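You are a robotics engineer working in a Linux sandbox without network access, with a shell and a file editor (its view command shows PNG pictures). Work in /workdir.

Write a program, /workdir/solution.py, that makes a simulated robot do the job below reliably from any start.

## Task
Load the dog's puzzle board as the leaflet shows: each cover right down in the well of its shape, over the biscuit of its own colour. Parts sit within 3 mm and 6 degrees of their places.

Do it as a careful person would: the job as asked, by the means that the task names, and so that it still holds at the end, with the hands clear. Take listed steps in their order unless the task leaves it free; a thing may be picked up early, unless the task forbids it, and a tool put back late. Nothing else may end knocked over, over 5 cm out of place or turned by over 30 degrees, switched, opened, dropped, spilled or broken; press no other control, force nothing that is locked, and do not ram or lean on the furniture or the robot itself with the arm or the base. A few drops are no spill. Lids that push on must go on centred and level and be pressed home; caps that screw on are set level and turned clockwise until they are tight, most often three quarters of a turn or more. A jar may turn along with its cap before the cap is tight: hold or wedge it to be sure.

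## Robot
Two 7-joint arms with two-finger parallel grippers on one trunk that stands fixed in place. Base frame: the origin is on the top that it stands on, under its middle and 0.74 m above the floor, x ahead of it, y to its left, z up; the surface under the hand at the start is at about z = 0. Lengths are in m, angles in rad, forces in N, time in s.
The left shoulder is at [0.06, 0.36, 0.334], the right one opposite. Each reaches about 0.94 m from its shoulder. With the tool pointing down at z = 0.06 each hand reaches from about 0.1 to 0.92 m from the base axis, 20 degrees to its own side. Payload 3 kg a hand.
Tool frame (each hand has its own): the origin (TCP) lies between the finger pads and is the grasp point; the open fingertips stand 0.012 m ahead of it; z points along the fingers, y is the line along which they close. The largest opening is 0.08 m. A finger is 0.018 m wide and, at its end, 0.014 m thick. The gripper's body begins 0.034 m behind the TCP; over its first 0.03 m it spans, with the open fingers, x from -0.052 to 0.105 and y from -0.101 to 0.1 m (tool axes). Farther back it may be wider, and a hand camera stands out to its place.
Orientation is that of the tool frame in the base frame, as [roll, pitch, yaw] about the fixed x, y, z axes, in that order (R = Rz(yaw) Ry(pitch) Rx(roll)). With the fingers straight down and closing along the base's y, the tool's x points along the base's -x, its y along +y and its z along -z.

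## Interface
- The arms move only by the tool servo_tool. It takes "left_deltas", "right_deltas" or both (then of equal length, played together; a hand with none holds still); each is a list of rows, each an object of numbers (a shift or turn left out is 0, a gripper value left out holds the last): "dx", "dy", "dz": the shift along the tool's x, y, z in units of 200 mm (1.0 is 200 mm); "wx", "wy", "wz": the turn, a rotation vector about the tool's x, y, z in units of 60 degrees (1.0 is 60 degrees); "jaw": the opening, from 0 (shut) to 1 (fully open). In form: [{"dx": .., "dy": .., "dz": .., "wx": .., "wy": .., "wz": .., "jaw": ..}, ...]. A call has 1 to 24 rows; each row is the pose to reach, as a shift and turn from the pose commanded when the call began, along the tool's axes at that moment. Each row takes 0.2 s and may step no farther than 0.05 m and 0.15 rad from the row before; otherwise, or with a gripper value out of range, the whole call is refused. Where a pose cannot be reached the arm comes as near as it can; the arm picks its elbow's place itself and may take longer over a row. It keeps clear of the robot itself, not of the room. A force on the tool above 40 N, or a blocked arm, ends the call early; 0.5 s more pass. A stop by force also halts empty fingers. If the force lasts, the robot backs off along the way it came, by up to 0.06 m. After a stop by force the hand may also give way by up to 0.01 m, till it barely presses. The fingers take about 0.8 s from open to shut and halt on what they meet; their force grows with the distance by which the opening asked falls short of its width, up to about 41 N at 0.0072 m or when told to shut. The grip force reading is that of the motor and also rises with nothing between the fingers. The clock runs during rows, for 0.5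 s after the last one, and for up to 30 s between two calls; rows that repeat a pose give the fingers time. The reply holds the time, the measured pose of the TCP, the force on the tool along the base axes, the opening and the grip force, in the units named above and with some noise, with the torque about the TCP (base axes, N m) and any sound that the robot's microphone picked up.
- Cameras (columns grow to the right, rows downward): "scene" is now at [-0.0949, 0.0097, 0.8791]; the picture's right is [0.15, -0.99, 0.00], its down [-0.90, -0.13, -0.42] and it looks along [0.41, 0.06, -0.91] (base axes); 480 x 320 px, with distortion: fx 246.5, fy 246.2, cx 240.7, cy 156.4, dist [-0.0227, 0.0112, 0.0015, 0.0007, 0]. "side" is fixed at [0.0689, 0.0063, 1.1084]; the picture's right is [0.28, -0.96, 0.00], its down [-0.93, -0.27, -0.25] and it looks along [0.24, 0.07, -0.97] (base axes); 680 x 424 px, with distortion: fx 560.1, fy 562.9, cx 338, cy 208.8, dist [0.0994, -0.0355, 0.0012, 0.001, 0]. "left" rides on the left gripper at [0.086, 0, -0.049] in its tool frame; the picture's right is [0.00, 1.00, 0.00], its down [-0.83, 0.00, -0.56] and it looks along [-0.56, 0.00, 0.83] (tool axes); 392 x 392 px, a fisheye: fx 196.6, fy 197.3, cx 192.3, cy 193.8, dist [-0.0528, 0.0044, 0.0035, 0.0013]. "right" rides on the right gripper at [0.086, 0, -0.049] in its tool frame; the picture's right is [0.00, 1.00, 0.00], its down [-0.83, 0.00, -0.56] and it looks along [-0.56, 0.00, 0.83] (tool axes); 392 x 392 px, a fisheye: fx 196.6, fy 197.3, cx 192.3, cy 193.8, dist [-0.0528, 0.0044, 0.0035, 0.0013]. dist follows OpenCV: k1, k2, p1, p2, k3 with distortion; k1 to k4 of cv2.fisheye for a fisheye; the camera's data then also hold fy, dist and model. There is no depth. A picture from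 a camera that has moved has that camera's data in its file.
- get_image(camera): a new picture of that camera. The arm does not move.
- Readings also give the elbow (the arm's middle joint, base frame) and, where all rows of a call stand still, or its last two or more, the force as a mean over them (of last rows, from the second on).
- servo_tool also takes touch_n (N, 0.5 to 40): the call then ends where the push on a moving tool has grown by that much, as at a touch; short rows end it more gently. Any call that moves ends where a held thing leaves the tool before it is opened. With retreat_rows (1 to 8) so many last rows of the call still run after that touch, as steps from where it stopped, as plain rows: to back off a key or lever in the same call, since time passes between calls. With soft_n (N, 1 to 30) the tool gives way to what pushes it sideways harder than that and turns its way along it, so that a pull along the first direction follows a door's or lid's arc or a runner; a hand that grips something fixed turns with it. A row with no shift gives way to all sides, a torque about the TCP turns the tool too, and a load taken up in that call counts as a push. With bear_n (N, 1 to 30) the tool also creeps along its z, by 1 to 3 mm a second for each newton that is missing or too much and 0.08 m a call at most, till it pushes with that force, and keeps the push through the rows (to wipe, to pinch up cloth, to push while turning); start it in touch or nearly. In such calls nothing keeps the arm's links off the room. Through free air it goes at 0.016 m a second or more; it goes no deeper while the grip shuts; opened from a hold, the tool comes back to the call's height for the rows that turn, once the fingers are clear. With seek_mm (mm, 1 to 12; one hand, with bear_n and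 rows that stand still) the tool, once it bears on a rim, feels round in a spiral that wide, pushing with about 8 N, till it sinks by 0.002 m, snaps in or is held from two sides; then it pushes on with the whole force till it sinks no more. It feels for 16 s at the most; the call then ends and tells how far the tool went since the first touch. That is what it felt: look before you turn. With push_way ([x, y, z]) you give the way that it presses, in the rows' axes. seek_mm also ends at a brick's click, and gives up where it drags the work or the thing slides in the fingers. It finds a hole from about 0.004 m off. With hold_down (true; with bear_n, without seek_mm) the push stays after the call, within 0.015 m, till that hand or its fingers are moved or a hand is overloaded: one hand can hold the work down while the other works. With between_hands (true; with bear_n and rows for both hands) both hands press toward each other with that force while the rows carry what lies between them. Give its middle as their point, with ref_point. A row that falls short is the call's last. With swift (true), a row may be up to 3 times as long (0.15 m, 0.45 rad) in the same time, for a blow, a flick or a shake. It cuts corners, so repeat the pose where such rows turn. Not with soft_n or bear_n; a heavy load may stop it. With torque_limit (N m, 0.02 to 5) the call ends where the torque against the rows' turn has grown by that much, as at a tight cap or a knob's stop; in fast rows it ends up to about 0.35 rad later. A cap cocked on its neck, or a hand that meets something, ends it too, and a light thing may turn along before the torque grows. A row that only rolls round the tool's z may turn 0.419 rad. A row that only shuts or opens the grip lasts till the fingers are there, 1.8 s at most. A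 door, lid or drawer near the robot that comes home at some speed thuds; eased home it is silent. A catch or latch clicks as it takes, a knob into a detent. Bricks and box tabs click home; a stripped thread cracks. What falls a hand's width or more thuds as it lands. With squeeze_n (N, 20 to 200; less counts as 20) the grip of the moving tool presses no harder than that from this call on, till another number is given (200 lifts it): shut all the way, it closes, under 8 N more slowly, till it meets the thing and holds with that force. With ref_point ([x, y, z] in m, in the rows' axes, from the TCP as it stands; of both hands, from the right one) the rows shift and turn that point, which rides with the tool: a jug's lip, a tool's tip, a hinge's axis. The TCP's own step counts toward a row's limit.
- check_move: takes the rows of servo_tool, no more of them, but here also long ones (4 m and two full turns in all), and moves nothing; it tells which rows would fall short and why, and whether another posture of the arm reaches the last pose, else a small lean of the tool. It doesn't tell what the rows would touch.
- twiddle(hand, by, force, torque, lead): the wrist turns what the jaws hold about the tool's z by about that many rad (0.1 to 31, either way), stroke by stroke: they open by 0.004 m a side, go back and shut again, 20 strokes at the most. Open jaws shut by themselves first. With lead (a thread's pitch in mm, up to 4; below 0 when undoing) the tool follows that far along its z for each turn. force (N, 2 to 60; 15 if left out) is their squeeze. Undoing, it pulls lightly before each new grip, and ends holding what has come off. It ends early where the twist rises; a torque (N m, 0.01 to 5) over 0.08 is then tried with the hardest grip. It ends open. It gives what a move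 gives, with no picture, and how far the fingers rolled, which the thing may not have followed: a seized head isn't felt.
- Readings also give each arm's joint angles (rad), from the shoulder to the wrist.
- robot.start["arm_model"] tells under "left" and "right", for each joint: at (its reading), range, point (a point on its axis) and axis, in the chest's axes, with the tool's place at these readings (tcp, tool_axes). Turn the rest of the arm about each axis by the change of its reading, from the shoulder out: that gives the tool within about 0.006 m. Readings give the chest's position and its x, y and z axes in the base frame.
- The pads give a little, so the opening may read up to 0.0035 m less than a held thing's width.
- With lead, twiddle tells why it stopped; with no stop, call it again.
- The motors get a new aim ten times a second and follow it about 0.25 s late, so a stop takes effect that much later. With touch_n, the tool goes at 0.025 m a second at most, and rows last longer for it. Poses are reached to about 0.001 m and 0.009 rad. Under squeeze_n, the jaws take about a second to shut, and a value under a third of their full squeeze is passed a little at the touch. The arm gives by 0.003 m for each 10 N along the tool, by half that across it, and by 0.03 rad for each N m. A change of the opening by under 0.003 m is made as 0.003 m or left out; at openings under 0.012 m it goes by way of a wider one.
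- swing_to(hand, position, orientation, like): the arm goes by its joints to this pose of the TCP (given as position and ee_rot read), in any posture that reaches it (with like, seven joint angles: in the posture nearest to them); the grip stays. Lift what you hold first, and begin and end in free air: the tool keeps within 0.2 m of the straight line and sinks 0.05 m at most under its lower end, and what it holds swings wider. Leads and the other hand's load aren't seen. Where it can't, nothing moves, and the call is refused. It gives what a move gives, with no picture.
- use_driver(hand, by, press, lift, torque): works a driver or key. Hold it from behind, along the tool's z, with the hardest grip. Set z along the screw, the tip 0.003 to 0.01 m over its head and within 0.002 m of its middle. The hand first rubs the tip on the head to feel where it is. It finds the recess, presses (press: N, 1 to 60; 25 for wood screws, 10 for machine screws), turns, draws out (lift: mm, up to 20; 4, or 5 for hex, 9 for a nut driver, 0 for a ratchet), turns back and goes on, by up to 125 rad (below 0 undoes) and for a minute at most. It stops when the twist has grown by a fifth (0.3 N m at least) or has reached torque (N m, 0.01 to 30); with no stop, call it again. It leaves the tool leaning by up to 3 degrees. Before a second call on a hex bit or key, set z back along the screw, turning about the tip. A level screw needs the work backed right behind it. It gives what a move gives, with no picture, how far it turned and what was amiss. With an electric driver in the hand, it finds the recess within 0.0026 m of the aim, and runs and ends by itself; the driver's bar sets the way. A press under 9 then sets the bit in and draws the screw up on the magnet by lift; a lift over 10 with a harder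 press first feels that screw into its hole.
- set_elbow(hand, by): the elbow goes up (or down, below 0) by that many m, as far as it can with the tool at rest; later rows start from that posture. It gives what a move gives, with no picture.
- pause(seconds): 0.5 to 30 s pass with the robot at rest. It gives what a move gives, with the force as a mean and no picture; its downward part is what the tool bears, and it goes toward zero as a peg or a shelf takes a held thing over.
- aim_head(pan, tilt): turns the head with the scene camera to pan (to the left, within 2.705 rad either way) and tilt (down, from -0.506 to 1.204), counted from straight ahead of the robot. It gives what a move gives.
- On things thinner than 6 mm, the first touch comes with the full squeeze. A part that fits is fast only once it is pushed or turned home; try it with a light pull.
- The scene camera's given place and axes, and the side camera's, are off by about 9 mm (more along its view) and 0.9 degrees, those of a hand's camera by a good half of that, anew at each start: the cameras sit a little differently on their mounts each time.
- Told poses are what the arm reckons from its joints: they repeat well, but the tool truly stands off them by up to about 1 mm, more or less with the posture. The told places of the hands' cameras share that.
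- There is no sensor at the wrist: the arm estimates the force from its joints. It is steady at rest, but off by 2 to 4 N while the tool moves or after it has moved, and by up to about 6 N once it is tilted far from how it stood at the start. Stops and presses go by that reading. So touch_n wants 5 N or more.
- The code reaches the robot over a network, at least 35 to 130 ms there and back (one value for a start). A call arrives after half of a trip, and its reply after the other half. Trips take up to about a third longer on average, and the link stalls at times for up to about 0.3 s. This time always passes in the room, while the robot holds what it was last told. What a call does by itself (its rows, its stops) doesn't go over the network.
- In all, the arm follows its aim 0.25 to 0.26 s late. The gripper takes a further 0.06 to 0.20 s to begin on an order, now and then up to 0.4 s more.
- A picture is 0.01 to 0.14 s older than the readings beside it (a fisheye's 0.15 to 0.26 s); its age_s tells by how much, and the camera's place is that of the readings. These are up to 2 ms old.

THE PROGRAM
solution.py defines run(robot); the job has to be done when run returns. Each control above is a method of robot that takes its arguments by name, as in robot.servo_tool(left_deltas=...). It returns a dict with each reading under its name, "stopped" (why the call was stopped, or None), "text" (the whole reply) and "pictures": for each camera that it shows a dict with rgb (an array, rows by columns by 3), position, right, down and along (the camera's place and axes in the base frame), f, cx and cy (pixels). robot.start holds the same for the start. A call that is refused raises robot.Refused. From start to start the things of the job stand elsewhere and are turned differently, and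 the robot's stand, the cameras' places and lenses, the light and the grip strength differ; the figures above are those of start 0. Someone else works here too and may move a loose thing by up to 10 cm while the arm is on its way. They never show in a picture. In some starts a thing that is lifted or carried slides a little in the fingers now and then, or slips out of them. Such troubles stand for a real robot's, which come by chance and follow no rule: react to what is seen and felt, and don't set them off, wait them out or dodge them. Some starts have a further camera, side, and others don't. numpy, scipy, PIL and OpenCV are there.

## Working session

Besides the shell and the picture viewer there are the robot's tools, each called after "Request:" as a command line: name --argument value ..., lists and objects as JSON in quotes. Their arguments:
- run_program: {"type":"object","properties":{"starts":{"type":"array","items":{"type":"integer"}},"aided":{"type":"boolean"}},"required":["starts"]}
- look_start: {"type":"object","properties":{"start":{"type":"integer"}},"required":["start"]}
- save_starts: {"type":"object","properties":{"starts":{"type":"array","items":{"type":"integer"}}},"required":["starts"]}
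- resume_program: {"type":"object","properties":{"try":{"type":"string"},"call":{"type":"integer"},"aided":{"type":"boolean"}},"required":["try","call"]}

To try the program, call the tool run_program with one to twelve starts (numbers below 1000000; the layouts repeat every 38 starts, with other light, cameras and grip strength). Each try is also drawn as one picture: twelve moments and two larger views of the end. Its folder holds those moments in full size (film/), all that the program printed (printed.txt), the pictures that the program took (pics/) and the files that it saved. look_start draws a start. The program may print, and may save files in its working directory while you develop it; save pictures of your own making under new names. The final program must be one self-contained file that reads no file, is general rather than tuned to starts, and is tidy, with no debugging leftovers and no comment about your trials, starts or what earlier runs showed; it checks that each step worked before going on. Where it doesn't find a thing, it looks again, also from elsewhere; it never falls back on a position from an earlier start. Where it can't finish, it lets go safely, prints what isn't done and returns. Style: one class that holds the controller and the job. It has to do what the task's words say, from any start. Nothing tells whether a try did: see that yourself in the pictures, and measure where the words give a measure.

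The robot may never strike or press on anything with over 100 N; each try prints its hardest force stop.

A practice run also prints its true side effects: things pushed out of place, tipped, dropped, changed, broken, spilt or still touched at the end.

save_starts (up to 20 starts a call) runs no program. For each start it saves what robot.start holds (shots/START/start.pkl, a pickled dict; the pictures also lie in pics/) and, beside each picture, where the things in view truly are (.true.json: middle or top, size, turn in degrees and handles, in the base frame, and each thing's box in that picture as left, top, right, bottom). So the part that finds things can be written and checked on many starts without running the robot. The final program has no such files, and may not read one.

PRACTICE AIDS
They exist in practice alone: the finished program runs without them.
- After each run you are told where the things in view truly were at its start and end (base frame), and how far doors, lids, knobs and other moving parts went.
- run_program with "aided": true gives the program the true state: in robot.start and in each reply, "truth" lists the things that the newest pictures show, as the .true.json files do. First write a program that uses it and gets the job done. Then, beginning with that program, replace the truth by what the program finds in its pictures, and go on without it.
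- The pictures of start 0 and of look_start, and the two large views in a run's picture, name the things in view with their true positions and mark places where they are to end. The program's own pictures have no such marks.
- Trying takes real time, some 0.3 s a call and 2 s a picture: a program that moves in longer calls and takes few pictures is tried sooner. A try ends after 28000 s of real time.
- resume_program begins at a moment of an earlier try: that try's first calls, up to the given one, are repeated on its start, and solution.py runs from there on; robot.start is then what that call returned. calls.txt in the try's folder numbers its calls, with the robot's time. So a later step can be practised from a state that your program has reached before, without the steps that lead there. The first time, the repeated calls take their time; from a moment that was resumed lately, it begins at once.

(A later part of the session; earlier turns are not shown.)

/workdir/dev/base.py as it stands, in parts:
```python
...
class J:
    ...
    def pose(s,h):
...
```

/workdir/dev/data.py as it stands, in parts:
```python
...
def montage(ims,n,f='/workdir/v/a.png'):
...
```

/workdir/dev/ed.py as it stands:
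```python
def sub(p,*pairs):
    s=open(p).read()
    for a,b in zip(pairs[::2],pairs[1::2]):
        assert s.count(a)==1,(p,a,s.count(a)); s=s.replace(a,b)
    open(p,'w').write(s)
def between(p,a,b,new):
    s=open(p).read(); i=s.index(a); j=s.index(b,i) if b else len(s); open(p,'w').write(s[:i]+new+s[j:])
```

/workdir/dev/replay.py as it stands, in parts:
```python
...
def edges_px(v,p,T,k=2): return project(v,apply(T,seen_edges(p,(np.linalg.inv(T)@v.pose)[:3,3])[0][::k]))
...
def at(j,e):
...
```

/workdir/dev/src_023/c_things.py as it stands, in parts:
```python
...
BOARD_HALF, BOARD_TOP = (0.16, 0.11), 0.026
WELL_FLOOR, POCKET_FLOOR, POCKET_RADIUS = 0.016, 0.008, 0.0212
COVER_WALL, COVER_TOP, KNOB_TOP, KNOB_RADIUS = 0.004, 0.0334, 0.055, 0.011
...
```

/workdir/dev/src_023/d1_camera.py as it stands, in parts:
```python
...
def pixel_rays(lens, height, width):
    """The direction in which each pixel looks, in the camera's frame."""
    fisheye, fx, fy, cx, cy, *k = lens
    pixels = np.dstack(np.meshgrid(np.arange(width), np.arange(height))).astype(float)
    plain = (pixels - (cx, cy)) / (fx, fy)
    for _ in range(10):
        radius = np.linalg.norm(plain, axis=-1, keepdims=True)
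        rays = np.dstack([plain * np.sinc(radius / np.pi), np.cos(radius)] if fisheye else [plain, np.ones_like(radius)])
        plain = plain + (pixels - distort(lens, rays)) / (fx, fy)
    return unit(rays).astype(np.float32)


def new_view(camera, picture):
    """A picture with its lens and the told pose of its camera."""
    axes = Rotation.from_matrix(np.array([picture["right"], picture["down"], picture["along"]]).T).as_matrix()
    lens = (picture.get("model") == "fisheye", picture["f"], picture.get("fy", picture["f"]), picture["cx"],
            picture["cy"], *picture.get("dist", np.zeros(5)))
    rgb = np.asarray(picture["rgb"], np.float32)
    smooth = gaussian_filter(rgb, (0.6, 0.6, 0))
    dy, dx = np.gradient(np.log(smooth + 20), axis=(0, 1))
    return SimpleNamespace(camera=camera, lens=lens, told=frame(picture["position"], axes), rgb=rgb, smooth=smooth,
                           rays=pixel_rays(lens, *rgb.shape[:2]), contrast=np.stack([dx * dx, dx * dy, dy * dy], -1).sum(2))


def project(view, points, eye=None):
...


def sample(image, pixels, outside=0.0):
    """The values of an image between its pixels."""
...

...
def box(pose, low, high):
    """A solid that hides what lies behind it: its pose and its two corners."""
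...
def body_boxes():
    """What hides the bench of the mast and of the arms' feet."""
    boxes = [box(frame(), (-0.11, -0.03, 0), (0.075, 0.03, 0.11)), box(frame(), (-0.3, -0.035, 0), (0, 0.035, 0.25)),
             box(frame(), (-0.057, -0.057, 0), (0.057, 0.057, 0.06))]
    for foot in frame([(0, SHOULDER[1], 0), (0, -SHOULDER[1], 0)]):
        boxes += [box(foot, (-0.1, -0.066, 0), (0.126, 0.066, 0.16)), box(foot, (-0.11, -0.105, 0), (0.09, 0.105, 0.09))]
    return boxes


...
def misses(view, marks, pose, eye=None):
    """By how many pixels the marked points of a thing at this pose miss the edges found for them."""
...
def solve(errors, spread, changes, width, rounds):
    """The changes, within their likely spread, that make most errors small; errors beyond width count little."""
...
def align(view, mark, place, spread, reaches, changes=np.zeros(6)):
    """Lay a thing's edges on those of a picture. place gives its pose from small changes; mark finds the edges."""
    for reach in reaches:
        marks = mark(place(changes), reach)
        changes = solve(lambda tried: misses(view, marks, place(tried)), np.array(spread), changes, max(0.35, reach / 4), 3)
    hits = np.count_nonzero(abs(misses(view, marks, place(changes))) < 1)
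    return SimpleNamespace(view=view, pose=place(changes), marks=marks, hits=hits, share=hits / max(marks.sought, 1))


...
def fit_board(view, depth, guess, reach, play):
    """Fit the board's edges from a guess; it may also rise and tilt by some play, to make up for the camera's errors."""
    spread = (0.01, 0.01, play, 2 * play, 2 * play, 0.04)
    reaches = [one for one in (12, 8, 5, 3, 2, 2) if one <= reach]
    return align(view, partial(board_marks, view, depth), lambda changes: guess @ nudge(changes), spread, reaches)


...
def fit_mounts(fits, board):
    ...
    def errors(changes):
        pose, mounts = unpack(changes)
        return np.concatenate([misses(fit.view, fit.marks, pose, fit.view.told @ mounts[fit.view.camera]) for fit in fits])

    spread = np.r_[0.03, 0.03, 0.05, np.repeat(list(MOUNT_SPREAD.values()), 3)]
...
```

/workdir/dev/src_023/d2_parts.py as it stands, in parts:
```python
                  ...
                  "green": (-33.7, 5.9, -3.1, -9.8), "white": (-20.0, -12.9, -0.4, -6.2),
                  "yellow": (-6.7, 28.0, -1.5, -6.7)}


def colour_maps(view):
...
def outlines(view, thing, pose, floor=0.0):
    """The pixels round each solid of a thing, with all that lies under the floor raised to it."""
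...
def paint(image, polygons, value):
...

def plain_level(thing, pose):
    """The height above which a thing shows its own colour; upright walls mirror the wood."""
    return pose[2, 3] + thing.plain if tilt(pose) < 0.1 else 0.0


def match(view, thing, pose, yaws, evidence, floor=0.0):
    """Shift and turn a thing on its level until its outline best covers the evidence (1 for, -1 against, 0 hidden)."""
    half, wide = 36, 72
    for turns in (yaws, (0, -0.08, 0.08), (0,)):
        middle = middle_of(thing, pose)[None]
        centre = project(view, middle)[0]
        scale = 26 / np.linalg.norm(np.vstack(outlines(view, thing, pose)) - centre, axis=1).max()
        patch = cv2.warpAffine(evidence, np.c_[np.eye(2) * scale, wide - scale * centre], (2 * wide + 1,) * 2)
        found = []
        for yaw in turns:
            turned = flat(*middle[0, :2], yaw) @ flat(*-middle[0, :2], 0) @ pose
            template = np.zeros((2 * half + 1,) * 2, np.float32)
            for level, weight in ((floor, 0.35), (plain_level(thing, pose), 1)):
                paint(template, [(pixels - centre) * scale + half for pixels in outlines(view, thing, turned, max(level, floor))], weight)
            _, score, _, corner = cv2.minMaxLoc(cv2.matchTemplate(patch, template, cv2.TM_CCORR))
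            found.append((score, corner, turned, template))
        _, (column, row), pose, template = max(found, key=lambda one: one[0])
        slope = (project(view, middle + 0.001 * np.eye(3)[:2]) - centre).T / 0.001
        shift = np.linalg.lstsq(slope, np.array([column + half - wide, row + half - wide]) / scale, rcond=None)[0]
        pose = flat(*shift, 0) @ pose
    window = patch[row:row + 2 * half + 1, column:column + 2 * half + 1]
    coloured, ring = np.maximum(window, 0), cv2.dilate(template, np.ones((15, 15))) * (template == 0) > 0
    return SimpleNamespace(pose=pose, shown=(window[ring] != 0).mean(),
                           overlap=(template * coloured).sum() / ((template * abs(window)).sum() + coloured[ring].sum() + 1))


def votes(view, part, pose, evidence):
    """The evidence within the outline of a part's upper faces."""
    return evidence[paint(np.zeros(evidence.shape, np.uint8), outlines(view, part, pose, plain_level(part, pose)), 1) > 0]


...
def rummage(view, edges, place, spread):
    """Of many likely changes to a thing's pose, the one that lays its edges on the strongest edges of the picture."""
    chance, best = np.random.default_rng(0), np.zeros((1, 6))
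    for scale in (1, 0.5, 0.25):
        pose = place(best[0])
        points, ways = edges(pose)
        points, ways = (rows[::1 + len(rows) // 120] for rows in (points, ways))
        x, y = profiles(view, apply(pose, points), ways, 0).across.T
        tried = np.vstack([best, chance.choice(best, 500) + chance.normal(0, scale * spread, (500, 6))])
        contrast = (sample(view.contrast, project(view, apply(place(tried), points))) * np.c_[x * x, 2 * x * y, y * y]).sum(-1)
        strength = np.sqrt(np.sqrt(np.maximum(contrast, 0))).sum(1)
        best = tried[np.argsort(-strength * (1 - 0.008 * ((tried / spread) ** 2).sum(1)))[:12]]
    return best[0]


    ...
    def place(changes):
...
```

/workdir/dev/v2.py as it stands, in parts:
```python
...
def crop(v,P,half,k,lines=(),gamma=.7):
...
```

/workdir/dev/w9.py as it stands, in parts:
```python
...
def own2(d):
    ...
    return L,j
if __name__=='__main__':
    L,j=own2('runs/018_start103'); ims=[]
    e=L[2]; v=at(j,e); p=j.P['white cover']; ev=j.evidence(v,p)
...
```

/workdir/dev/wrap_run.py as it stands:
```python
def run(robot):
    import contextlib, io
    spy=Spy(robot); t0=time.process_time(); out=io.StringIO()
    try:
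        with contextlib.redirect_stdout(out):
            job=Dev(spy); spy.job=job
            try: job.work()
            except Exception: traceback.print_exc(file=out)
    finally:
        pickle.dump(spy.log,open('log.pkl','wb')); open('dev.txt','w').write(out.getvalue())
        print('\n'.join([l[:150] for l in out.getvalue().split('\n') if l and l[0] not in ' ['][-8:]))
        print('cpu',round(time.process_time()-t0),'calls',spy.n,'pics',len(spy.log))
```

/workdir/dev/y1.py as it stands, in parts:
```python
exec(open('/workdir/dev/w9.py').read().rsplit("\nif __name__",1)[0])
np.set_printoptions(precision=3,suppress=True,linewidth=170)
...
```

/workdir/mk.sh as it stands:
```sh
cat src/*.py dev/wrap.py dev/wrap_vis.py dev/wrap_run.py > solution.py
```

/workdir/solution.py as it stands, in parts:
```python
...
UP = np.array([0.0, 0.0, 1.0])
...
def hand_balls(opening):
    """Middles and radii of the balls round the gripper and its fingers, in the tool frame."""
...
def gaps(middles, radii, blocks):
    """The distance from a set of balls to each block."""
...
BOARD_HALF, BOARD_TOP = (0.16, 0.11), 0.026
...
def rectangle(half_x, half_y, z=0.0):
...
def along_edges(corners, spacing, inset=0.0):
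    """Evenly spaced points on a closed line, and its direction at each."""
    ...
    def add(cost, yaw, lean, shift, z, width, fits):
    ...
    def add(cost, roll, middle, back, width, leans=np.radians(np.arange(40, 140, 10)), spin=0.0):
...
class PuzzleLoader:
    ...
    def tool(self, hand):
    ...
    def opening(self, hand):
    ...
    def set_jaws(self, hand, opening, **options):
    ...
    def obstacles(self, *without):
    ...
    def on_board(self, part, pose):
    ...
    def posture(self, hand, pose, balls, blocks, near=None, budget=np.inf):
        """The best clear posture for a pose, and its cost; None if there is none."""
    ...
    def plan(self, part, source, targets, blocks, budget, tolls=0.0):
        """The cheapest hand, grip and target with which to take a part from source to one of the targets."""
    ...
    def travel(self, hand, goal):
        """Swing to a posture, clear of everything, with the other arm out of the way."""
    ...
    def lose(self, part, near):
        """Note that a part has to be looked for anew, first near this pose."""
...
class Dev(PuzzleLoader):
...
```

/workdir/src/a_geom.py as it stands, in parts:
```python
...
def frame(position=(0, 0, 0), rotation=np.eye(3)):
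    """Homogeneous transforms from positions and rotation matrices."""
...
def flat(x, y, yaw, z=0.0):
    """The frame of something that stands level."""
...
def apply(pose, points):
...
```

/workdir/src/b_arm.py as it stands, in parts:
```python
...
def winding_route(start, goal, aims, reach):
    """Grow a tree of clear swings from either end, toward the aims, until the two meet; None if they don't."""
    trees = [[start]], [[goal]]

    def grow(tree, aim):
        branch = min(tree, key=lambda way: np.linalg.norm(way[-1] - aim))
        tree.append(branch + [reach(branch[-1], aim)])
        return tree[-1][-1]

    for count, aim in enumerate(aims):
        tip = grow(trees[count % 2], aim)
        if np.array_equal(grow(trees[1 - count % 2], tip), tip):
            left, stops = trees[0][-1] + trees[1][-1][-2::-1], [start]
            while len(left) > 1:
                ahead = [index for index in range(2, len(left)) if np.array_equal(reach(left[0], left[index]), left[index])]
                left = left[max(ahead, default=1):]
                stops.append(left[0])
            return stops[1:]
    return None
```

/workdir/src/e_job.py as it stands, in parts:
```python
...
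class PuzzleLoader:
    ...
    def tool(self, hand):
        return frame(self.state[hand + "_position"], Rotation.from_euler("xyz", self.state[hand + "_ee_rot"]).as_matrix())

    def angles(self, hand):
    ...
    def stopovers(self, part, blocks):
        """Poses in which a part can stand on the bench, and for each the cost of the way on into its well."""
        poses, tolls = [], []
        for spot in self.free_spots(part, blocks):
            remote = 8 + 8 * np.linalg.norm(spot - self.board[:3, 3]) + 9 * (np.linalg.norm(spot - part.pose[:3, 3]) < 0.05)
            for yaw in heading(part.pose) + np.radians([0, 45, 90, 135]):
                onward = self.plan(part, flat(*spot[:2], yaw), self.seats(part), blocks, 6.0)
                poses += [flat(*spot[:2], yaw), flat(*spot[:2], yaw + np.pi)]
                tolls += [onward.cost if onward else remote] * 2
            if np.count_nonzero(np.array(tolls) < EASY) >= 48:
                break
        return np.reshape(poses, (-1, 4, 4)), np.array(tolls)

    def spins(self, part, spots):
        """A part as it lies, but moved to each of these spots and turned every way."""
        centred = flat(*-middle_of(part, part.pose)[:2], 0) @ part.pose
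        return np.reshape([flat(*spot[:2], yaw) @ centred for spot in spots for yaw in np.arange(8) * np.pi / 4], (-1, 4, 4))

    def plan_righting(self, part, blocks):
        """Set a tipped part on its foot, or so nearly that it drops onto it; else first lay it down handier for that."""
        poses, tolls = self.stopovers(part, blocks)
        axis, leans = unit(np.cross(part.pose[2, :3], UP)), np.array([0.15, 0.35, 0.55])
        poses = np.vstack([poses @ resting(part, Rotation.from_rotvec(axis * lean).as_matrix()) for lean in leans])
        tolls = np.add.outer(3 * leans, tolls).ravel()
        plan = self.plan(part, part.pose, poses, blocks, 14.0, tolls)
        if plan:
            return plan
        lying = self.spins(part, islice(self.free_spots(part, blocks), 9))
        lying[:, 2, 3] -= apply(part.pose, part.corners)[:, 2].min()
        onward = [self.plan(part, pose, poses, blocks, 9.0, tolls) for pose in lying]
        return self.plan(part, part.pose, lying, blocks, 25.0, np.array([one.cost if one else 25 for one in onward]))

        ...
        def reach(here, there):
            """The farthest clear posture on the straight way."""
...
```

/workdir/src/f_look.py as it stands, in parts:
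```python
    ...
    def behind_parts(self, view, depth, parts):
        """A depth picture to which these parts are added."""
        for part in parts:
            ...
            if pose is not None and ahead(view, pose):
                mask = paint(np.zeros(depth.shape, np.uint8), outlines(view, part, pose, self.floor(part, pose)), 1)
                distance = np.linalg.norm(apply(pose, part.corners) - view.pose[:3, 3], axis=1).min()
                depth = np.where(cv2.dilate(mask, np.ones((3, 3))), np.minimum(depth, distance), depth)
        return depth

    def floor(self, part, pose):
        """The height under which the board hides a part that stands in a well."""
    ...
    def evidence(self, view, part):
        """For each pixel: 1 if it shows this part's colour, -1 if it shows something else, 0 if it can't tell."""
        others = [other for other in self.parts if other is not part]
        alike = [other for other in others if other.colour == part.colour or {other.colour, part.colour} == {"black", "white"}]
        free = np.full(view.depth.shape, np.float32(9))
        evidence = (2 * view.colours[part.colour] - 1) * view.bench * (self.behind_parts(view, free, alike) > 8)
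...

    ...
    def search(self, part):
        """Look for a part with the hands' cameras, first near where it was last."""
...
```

```bash
cd /workdir && python - <<'E'
exec(open('dev/ed.py').read())
between('src/b_arm.py','    for count, aim in enumerate(aims):',None,'''    for count, aim in enumerate(aims):
        tip = grow(trees[count % 2], aim)
        if np.array_equal(grow(trees[1 - count % 2], tip), tip):
            return shortened(trees[0][-1] + trees[1][-1][-2::-1], reach)
    return None


def shortened(way, reach):
    """The stops of a way after its first, without those that can be passed by."""
    stops = []
    while len(way) > 1:
        ahead = [index for index in range(2, len(way)) if np.array_equal(reach(way[0], way[index]), way[index])]
        way = way[max(ahead, default=1):]
        stops.append(way[0])
    return stops


''')
sub('src/d1_camera.py',
'''        rays = np.dstack([plain * np.sinc(radius / np.pi), np.cos(radius)] if fisheye else [plain, np.ones_like(radius)])
''','''        angle = radius * fisheye
        rays = np.dstack([plain * np.sinc(angle / np.pi), np.cos(angle)])
''',
'''        radius = np.linalg.norm(plain, axis=-1, keepdims=True)
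        angle = radius * fisheye
''','''        angle = np.linalg.norm(plain, axis=-1, keepdims=True) * fisheye
''',
'''    return SimpleNamespace(camera=camera, lens=lens, told=frame(picture["position"], axes), rgb=rgb, smooth=smooth,
                           rays=pixel_rays(lens, *rgb.shape[:2]), contrast=np.stack([dx * dx, dx * dy, dy * dy], -1).sum(2))
''','''    contrast = np.stack([dx * dx, dx * dy, dy * dy], -1).sum(2)
    return SimpleNamespace(camera=camera, lens=lens, told=frame(picture["position"], axes), rgb=rgb, smooth=smooth,
                           rays=pixel_rays(lens, *rgb.shape[:2]), contrast=contrast)
''',
'''        boxes += [box(foot, (-0.1, -0.066, 0), (0.126, 0.066, 0.16)), box(foot, (-0.11, -0.105, 0), (0.09, 0.105, 0.09))]
''','''        boxes += [box(foot, (-0.1, -0.066, 0), (0.126, 0.066, 0.16)),
                  box(foot, (-0.11, -0.105, 0), (0.09, 0.105, 0.09))]
''',
'''        marks = mark(place(changes), reach)
        changes = solve(lambda tried: misses(view, marks, place(tried)), np.array(spread), changes, max(0.35, reach / 4), 3)
''','''        marks, width = mark(place(changes), reach), max(0.35, reach / 4)
        changes = solve(lambda tried: misses(view, marks, place(tried)), np.array(spread), changes, width, 3)
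''',
'''"""Fit the board's edges from a guess; it may also rise and tilt by some play, to make up for the camera's errors."""''',
'''"""Fit the board's edges from a guess; it may rise and tilt by some play, to make up for the camera's errors."""''',
'''        return np.concatenate([misses(fit.view, fit.marks, pose, fit.view.told @ mounts[fit.view.camera]) for fit in fits])
''','''        return np.hstack([misses(fit.view, fit.marks, pose, fit.view.told @ mounts[fit.view.camera]) for fit in fits])
''')
sub('src/d2_parts.py',
'''                paint(template, [(pixels - centre) * scale + half for pixels in outlines(view, thing, turned, max(level, floor))], weight)
''','''                shapes = outlines(view, thing, turned, max(level, floor))
                paint(template, [(pixels - centre) * scale + half for pixels in shapes], weight)
''',
'''    return SimpleNamespace(pose=pose, shown=(window[ring] != 0).mean(),
                           overlap=(template * coloured).sum() / ((template * abs(window)).sum() + coloured[ring].sum() + 1))
''','''    overlap = (template * coloured).sum() / ((template * abs(window)).sum() + coloured[ring].sum() + 1)
    return SimpleNamespace(pose=pose, overlap=overlap, shown=(window[ring] != 0).mean())
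''',
'''    return evidence[paint(np.zeros(evidence.shape, np.uint8), outlines(view, part, pose, plain_level(part, pose)), 1) > 0]
''','''    return evidence[silhouette(view, part, pose, plain_level(part, pose)) > 0]
''',
'''def plain_level(''','''def silhouette(view, thing, pose, floor):
    """A mask of the pixels that a thing covers, from a floor up."""
    return paint(np.zeros(view.depth.shape, np.uint8), outlines(view, thing, pose, floor), 1)


def plain_level(''',
'''        contrast = (sample(view.contrast, project(view, apply(place(tried), points))) * np.c_[x * x, 2 * x * y, y * y]).sum(-1)
''','''        pixels = project(view, apply(place(tried), points))
        contrast = (sample(view.contrast, pixels) * np.c_[x * x, 2 * x * y, y * y]).sum(-1)
''')
sub('src/e_job.py',
'''        return frame(self.state[hand + "_position"], Rotation.from_euler("xyz", self.state[hand + "_ee_rot"]).as_matrix())
''','''        rotation = Rotation.from_euler("xyz", self.state[hand + "_ee_rot"])
        return frame(self.state[hand + "_position"], rotation.as_matrix())
''',
'''            remote = 8 + 8 * np.linalg.norm(spot - self.board[:3, 3]) + 9 * (np.linalg.norm(spot - part.pose[:3, 3]) < 0.05)
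''','''            same_spot = np.linalg.norm(spot - part.pose[:3, 3]) < 0.05
            remote = 8 + 8 * np.linalg.norm(spot - self.board[:3, 3]) + 9 * same_spot
''',
'''        return np.reshape([flat(*spot[:2], yaw) @ centred for spot in spots for yaw in np.arange(8) * np.pi / 4], (-1, 4, 4))
''','''        poses = [flat(*spot[:2], yaw) @ centred for spot, yaw in product(spots, np.arange(8) * np.pi / 4)]
        return np.reshape(poses, (-1, 4, 4))
''',
'''"""Set a tipped part on its foot, or so nearly that it drops onto it; else first lay it down handier for that."""''',
'''"""Set a tipped part on its foot, or so nearly that it drops onto it; else first lay it handier for that."""''')
sub('src/f_look.py',
'''        alike = [other for other in others if other.colour == part.colour or {other.colour, part.colour} == {"black", "white"}]
''','''        alike = [other for other in others if other.colour == part.colour or {other.colour, part.colour} == GREYS]
''',
'''                mask = paint(np.zeros(depth.shape, np.uint8), outlines(view, part, pose, self.floor(part, pose)), 1)
''','''                mask = silhouette(view, part, pose, self.floor(part, pose))
''')
sub('src/d2_parts.py','''                  "yellow": (-6.7, 28.0, -1.5, -6.7)}
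''','''                  "yellow": (-6.7, 28.0, -1.5, -6.7)}
GREYS = {"black", "white"}
''')
E
cat src/*.py > /tmp/final.py; awk 'length>120{print FNR": "length}' /tmp/final.py
cat > dev/lint.py <<'E'
import ast,sys,re,collections
s=open(sys.argv[1]).read(); t=ast.parse(s)
names=collections.Counter(re.findall(r'[A-Za-z_]\w*',s))
for n in ast.walk(t):
    if isinstance(n,(ast.FunctionDef,ast.ClassDef)) and names[n.name]<2: print('unused def',n.name)
    if isinstance(n,ast.Name) and isinstance(n.ctx,ast.Store) and names[n.id]<2: print('unused name',n.id)
    if isinstance(n,ast.alias) and names[(n.asname or n.name)]<2: print('unused import',n.name)
    if isinstance(n,ast.FunctionDef):
        loads={x.id for x in ast.walk(n) if isinstance(x,ast.Name) and isinstance(x.ctx,ast.Load)}
        for x in ast.walk(n):
            if isinstance(x,ast.Name) and isinstance(x.ctx,ast.Store) and x.id not in loads and x.id!='_': print('unused local',n.name,x.id)
        for a in n.args.args:
            if a.arg not in loads: print('unused arg',n.name,a.arg)
L=s.split('\n')
for i,l in enumerate(L):
    if l.startswith(('def ','class ','@','# ---')) and not(L[i-1].startswith('@')) and not (L[i-1]==L[i-2]==''): print('blank',i+1,l[:40])
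    if l.startswith(('    def ','    # ---')) and L[i-1]!='' and L[i-1][:3]!='def': print('blank',i+1,l[:40])
    if i>2 and l==L[i-1]==L[i-2]=='': print('3 blanks',i+1)
    if l.startswith('    ') and L[i-1]==L[i-2]=='': print('2 blanks',i+1)
    if l!=l.rstrip(): print('trailing',i+1)
print(len(L),'lines')
E
python dev/lint.py /tmp/final.py
```

```text
unused local pixel_rays k
unused def __init__
unused arg free_spots self
unused arg spins self
unused arg lose self
unused name POCKET_RADIUS
blank 20 def turn(axis, angle):
blank 540 def profiles(view, points, ways, reach):
blank 655     def unpack(changes):
blank 822 # --------------------------------------
2 blanks 1142
1608 lines
```

```bash
cd /workdir && python - <<'E'
exec(open('dev/ed.py').read())
sub('src/c_things.py','WELL_FLOOR, POCKET_FLOOR, POCKET_RADIUS = 0.016, 0.008, 0.0212','WELL_FLOOR, POCKET_FLOOR = 0.016, 0.008')
sub('src/d1_camera.py','''    """The direction in which each pixel looks, in the camera's frame."""
    fisheye, fx, fy, cx, cy, *k = lens''','''    """The direction in which each pixel looks, in the camera's frame."""
    fisheye, fx, fy, cx, cy = lens[:5]''')
import glob
F=sorted(glob.glob('src/*.py'))
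for f,g in zip(F,F[1:]+[None]):
    s=open(f).read().strip('\n')+'\n'
    if g: s+='\n' if open(g).read().lstrip('\n').startswith(' ') else '\n\n'
    open(f,'w').write(s)
E
cat src/*.py > /tmp/final.py; python dev/lint.py /tmp/final.py
cat > dev/wrap_stage3.py <<'E'
SHIFT={('put','green biscuit'):(.03,.08,.2),('take','yellow biscuit'):(-.02,-.015,-.1),('put','red cover'):(-.06,-.06,-.25),('put','white cover'):(.012,.01,.05),('take','yellow cover'):(.0,.09,.0)}
def corrupt(s,key):
    k=SHIFT.pop(key,None)
    if k is None: return
    print('   STAGE board',key,k); new=flat(k[0],k[1],0)@s.board@flat(0,0,k[2])
    for p in s.parts:
        if s.on_board(p,p.pose): p.pose=new@np.linalg.inv(s.board)@p.pose
    s.board=new
_next=Dev.next_plan
def next_plan(s,part):
    corrupt(s,('put',part.name)); corrupt(s,('take',part.name)); return _next(s,part)
Dev.next_plan=next_plan
E
sh mk.sh && cat dev/wrap_stage3.py >> solution.py && python -c "import ast;ast.parse(open('solution.py').read())"
```

```text
unused def __init__
unused arg free_spots self
unused arg spins self
unused arg lose self
blank 20 def turn(axis, angle):
blank 540 def profiles(view, points, ways, reach):
blank 655     def unpack(changes):
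1609 lines
```

Request:
run_program --starts '[114,115]' --aided true

```text
start 114: the program ran to its end; ended at 602 s after 504 calls; force stops 0; side effects: none; picture: runs/025_start114/film.png
truly, at the start (base frame, m): puzzle board middle [0.37, 0.045, 0.013], turned -91.0 degrees; bone biscuit middle [0.234, -0.22, 0.008], turned 64.0 degrees; round cover middle [0.353, 0.289, 0.028], turned 146.0 degrees; bone biscuit middle [0.255, 0.26, 0.008], turned 162.0 degrees; square cover middle [0.405, -0.177, 0.028], turned -111.0 degrees; bone biscuit middle [0.181, -0.384, 0.008], turned 25.0 degrees; six-sided cover middle [0.399, 0.394, 0.028], turned -67.0 degrees; bone biscuit middle [0.278, -0.166, 0.008], turned 104.0 degrees; three-sided cover middle [0.405, -0.317, 0.028], turned 139.0 degrees; bone biscuit middle [0.245, 0.406, 0.008], turned 69.0 degrees; five-sided cover middle [0.369, 0.506, 0.028], turned 59.0 degrees; dog toys carton middle [0.615, 0.5, 0.045], turned -93.0 degrees; leaflet middle [0.628, 0.079, 0.133], turned -83.0 degrees; dog leads carton middle [0.62, -0.39, 0.045], turned -88.0 degrees
truly, at the end (base frame, m): puzzle board middle [0.369, 0.045, 0.013], turned -91.0 degrees; bone biscuit middle [0.421, 0.146, 0.016], turned 90.0 degrees; round cover middle [0.421, 0.147, 0.044], turned 119.0 degrees; bone biscuit middle [0.419, 0.043, 0.016], turned -91.0 degrees; square cover middle [0.419, 0.046, 0.044], turned 179.0 degrees; bone biscuit middle [0.417, -0.057, 0.016], turned 90.0 degrees; six-sided cover middle [0.418, -0.057, 0.044], turned -151.0 degrees; bone biscuit middle [0.308, 0.107, 0.016], turned 89.0 degrees; three-sided cover middle [0.301, 0.096, 0.044], turned 149.0 degrees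; bone biscuit middle [0.317, -0.014, 0.016], turned 89.0 degrees; five-sided cover middle [0.319, -0.015, 0.044], turned -91.0 degrees
Trouble: it found no way there; nothing moved
Trouble: it found no way there; nothing moved
Trouble: it found no way there; nothing moved
Trouble: the board has been moved
Trouble: the board has been moved
Trouble: the board has been moved
The board is loaded.
cpu 32 calls 504 pics 56

start 115: the program ran to its end; ended at 941 s after 663 calls; force stops 0; side effects: none; picture: runs/025_start115/film.png
truly, at the start (base frame, m): puzzle board middle [0.37, -0.004, 0.013], turned -91.0 degrees; bone biscuit middle [0.353, -0.34, 0.008], turned 86.0 degrees; round cover middle [0.393, 0.222, 0.028], turned -81.0 degrees; bone biscuit middle [0.326, 0.236, 0.008], turned -128.0 degrees; square cover middle [0.317, -0.229, 0.028], turned 16.0 degrees; bone biscuit middle [0.273, -0.309, 0.008], turned -94.0 degrees; six-sided cover middle [0.415, 0.314, 0.028], turned -57.0 degrees; bone biscuit middle [0.193, -0.14, 0.008], turned 37.0 degrees; three-sided cover middle [0.441, -0.374, 0.028], turned 118.0 degrees; bone biscuit middle [0.239, 0.246, 0.008], turned -161.0 degrees; five-sided cover middle [0.299, 0.407, 0.028], turned -80.0 degrees; dog toys carton middle [0.615, 0.45, 0.045], turned -93.0 degrees; leaflet middle [0.608, 0.023, 0.133], turned -87.0 degrees; dog leads carton middle [0.62, -0.44, 0.045], turned -88.0 degrees
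truly, at the end (base frame, m): puzzle board middle [0.369, -0.004, 0.013], turned -91.0 degrees; bone biscuit middle [0.43, -0.18, 0.019], turned 95.0 degrees; round cover middle [0.393, 0.222, 0.028], turned -81.0 degrees; bone biscuit middle [0.419, -0.005, 0.016], turned -91.0 degrees; square cover middle [0.42, -0.006, 0.044], turned -92.0 degrees; bone biscuit middle [0.417, -0.107, 0.016], turned 89.0 degrees; six-sided cover middle [0.417, -0.108, 0.044], turned 149.0 degrees; bone biscuit middle [0.309, 0.057, 0.016], turned -91.0 degrees; three-sided cover middle [0.322, 0.057, 0.044], turned -92.0 degrees; bone biscuit middle [0.317, -0.064, 0.016], turned 89.0 degrees; five-sided cover middle [0.318, -0.06, 0.044], turned -19.0 degrees
Trouble: the board has been moved
Trouble: the black biscuit is nowhere to be seen
Trouble: the green biscuit doesn't lie as it seemed to
Trouble: no grip reaches the green biscuit
Trouble: the black biscuit is nowhere to be seen
Trouble: the green biscuit doesn't lie as it seemed to
Trouble: no grip reaches the green biscuit
Not in place: black biscuit, green biscuit, green cover
cpu 167 calls 663 pics 105
```

```bash
cd /workdir; grep -vE "sight \[|down: left|inspect share" runs/025_start115/dev.txt | cut -c1-150 | sed 's/ share.*err/ err/' | head -70; grep REFUSED runs/025_start114/dev.txt | cut -c1-200
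```

```text
   survey: missing [] [-0.7 -0.9] [-0.3 -1.4]
[28] t=38 black biscuit left final=True cost 2.9 lean 0 w18 sh0
   [54] p9 inspect SEAT est [ 0.2 -0.8 -0.  -0.1] ok=True true [-0.2 -1.1  0.   0. ] err [-0.8 -0.6 -0.  -0.4] tilt 0
[54] t=74 red biscuit right final=True cost 1.0 lean 0 w18 sh0
   [81] p12 inspect SEAT est [-0.1  0.6 -0.  -0.4] ok=True true [ 0.  -0.1  0.   0. ] err [-1.1  0.7 -0.  -0.6] tilt 0
   STAGE board ('put', 'green biscuit') (0.03, 0.08, 0.2)
[81] t=105 green biscuit left final=False cost 3.3 lean 0 w36 sh0
   [103] p14 inspect ODD est tilt 90 true 58 [ 0.43  -0.18   0.019] centre err [  7.5   7.9 -10.3] share 0.52 upright 0.52
[103] t=133 green biscuit left final=False cost 4.7 lean 60 w35 sh10
   [109] p15 inspect ODD est tilt 90 true 58 [ 0.43  -0.18   0.019] centre err [ -4.5  11.5 -10.3] share 0.66 upright 0.52
Trouble: the green biscuit doesn't lie as it seemed to
Trouble: no grip reaches the green biscuit
[114] t=153 white biscuit right final=True cost 1.9 lean 0 w18 sh0
   [138] p19 inspect SEAT est [ 0.3 -0.9  0.   0.7] ok=True true [ 0.  -0.9  0.   0. ] err [-1.4  0.   0.   0.4] tilt 0
   STAGE board ('take', 'yellow biscuit') (-0.02, -0.015, -0.1)
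[138] t=210 yellow biscuit left final=False cost 3.3 lean 0 w18 sh0
[156] t=234 yellow biscuit left final=True cost 1.3 lean 0 w18 sh0
   [176] p24 inspect SEAT est [ 0.4 -0.4  0.  -0.5] ok=True true [ 0.9 -0.1  0.   0. ] err [-0.2 -0.4  0.  -0.9] tilt 0
[176] t=257 black cover right final=True cost 1.3 lean 0 w22 sh0
[183] t=268 black cover right final=True cost 1.5 lean 0 w22 sh0
   [208] p28 inspect SEAT est [-0.1 -0.1 -0.  -0.2] ok=True true [-0.2 -1.1  0.   0. ] err [-0.3 -0.6 -0.  -0.6] tilt 0
   STAGE board ('put', 'red cover') (-0.06, -0.06, -0.25)
[208] t=297 red cover left final=True cost 0.9 lean 0 w22 sh0
Trouble: the board has been moved
[236] t=334 red cover left final=True cost 1.2 lean 0 w22 sh0
   [261] p34 inspect SEAT est [ 0.1 -0.3 -0.  -0.6] ok=True true [ 1.  -1.1  0.  -1. ] err [-0.8 -0.5 -0.   0.1] tilt 0
   STAGE board ('put', 'white cover') (0.012, 0.01, 0.05)
[261] t=362 white cover right final=True cost 2.4 lean 15 w22 sh1
   [291] p37 inspect SEAT est [0.8 0.5 0.  0.4] ok=True true [1.  0.1 0.  0. ] err [0.  0.1 0.  0.2] tilt 0
   STAGE board ('take', 'yellow cover') (0.0, 0.09, 0.0)
[291] t=400 yellow cover right final=True cost 1.5 lean 0 w22 sh0
Trouble: the board has been moved
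[334] t=446 yellow cover right final=True cost 1.4 lean 0 w22 sh0
   [363] p43 inspect SEAT est [ 0.3 -0.4  0.  -0.1] ok=True true [ 1.5  0.4  0.  -1. ] err [-1.8  0.1  0.   0.4] tilt 0
   [467] SEARCH black biscuit 20 pics False [ 0.417 -0.107  0.008]
Trouble: the black biscuit is nowhere to be seen
[467] t=612 green biscuit right final=False cost 5.4 lean 0 w36 sh5
   [473] p66 inspect ODD est tilt 7 true 58 [ 0.43  -0.18   0.019] centre err [-1.3  4.  -2.9] share 0.7 upright 0.5
[473] t=620 green biscuit left final=False cost 3.7 lean 0 w18 sh5
   [480] p67 inspect ODD est tilt 0 true 58 [ 0.43  -0.18   0.019] centre err [ -1.1 -10.4 -10.8] share 0.43 upright 0.43
[480] t=630 green biscuit right final=True cost 0.9 lean 0 w18 sh0
   [488] p68 inspect ODD est tilt 0 true 58 [ 0.43  -0.18   0.019] centre err [  2.2  -0.6 -10.8] share 0.58 upright 0.58
[488] t=640 green biscuit right final=False cost 3.0 lean 0 w18 sh5
   [492] p69 inspect ODD est tilt 0 true 58 [ 0.43  -0.18   0.019] centre err [  1.4   9.7 -10.8] share 0.47 upright 0.47
[492] t=644 green biscuit left final=False cost 6.4 lean -34 w18 sh13
   [500] p70 inspect ODD est tilt 90 true 58 [ 0.43  -0.18   0.019] centre err [-7.1 75.3 -2.3] share 0.81 upright 0.61
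Trouble: the green biscuit doesn't lie as it seemed to
Trouble: no grip reaches the green biscuit
   [642] SEARCH black biscuit 27 pics False [ 0.417 -0.107  0.008]
Trouble: the black biscuit is nowhere to be seen
[642] t=879 green biscuit right final=False cost 4.1 lean 0 w36 sh5
   [648] p101 inspect ODD est tilt 0 true 58 [ 0.43  -0.18   0.019] centre err [ -2.4   9.2 -10.8] share 0.57 upright 0.57
[648] t=887 green biscuit left final=False cost 6.3 lean -34 w18 sh16
   [656] p102 inspect ODD est tilt 90 true 58 [ 0.43  -0.18   0.019] centre err [-22.3  86.8 -10.3] share 0.78 upright None
Trouble: the green biscuit doesn't lie as it seemed to
Trouble: no grip reaches the green biscuit
Not in place: black biscuit, green biscuit, green cover
   [33] REFUSED swing_to it found no way there; nothing moved {'position': [0.19, -0.36, 0.07], 'like': [0.69, 1.08, 0.74, 1.56, 0.44, 0.56, 1.31]}
   [39] REFUSED swing_to it found no way there; nothing moved {'position': [0.19, -0.36, 0.07], 'like': [0.45, 0.06, -0.07, 3.0, -0.42, 0.94, -0.05]}
   [45] REFUSED swing_to it found no way there; nothing moved {'position': [0.2, -0.36, 0.07], 'like': [0.64, 1.06, 0.79, 1.67, -0.27, 0.38, -1.05]}
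```

```bash
cd /workdir && python - <<'E'
import re,glob
n=0
for f in sorted(glob.glob('runs/*/dev.txt')):
    cur=None; n+=1; out=[]
    for l in open(f):
        if l[0]=='[': cur=l.split()[1:4]
        m=re.search(r'TRUTH moved (.*?) (\d+) mm.*turn (-?\d+) tilt (\d+)',l)
        if m and int(m.group(2))>15: out.append(f"{m.group(1)} {m.group(2)}mm t{m.group(3)} (at {' '.join(cur or [])})")
    if out: print(f[5:-8],'; '.join(out)[:170])
print(n)
E
```

```text
016_start46 green cover 69mm t2 (at t=296 white biscuit)
016_start69 green biscuit 88mm t-2 (at t=129 green biscuit)
017_start101 green cover 54mm t1 (at t=322 green cover)
017_start102 yellow cover 78mm t-10 (at t=326 yellow cover)
017_start103 red biscuit 84mm t9 (at t=100 red biscuit)
020_start102 red cover 76mm t4 (at t=530 red cover)
021_start106 red biscuit 91mm t-2 (at t=71 red biscuit)
023_start109 red cover 87mm t0 (at t=304 red cover)
023_start65 black cover 61mm t2 (at t=230 black cover)
024_start112 white cover 64mm t-4 (at t=432 white cover)
31
```

```bash
cd /workdir && cat > dev/y4.py <<'E'
exec(open('/workdir/dev/w9.py').read().rsplit("\nif __name__",1)[0])
L,j=own2('runs/025_start115'); ims=[]; p=j.P['green biscuit']
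for i in (14,15,66,68,70,102):
    e=L[i]; v=at(j,e); est=L[i+1]['parts'][p.name]; c=e['known'][p.name+'/centre']
    ims.append(crop(v,c,105,2,[(edges_px(v,p,est,2),(0,255,255))] if est is not None else []))
    print(i,e['cam'],None if est is None else (est[:3,3]*1000).round(0),[q.name for q in j.parts if q.pose is None])
montage(ims,3)
E
OMP_NUM_THREADS=1 python dev/y4.py
```

```text
14 left [ 437. -164.    9.] []
15 left [ 418. -171.    9.] []
66 right [ 428. -175.    8.] ['black biscuit']
68 right [ 432. -181.    0.] ['black biscuit']
70 left [425. -97.  17.] ['black biscuit']
102 left [400. -95.   9.] ['black biscuit']
```

View /workdir/v/a.png

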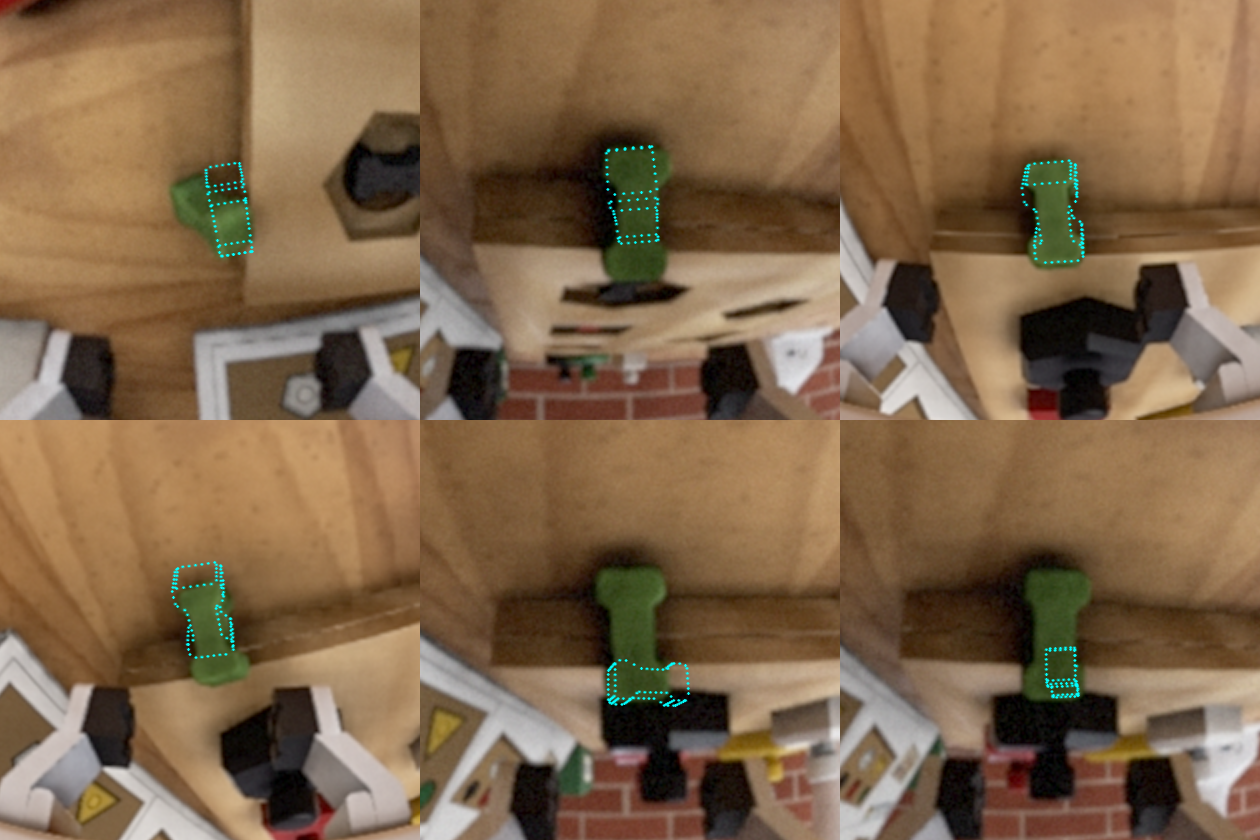

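```bash
cd /workdir && cat > dev/wrap_drop.py <<'E'
DROPPED=set(); _put=Dev.put; _load=Dev.load
def put(s,plan):
    part=plan.part
    if part.name in DROPPED or not plan.final: return _put(s,plan)
    DROPPED.add(part.name); rng=np.random.default_rng(int(s.state['t']*100)); h=plan.hand
    for _ in range(60):
        w=.022 if part.cover else .009
        if rng.random()<.7:
            P,W=along_edges(rectangle(*BOARD_HALF),.004); i=rng.integers(len(P)); xy=P[i]+np.cross(W[i],UP)*rng.uniform(-w/3,w)
        else: xy=np.r_[rng.uniform(-1,1,2)*BOARD_HALF,0]
        xy=apply(s.board,xy[None])[0]
        if xy[0]>s.board[0,3]+.07: continue
        T=flat(*xy[:2],rng.uniform(-3.14,3.14),rng.uniform(.05,.065)); B=s.obstacles(part)
        if gaps(T[None,:3,3],.035,[b for b in B if b[6]!=BOARD_TOP]).min()<0: continue
        o=s.posture(h,T@np.linalg.inv(s.held.pose),hand_balls(.05),B,budget=1.2)
        if o: break
    else: return _put(s,plan)
    s.travel(h,o.angles); s.held=None; s.set_jaws(h,s.opening(h)+.02); s.lose(part,s.tool(h))
    print('   DROP',part.name,(np.linalg.inv(s.board)@T)[:3,3].round(3)); raise RuntimeError('staged drop')
Dev.put=put
E
sh mk.sh && cat dev/wrap_drop.py >> solution.py && python -c "import ast;ast.parse(open('solution.py').read())"
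```

```text
(no output)
```

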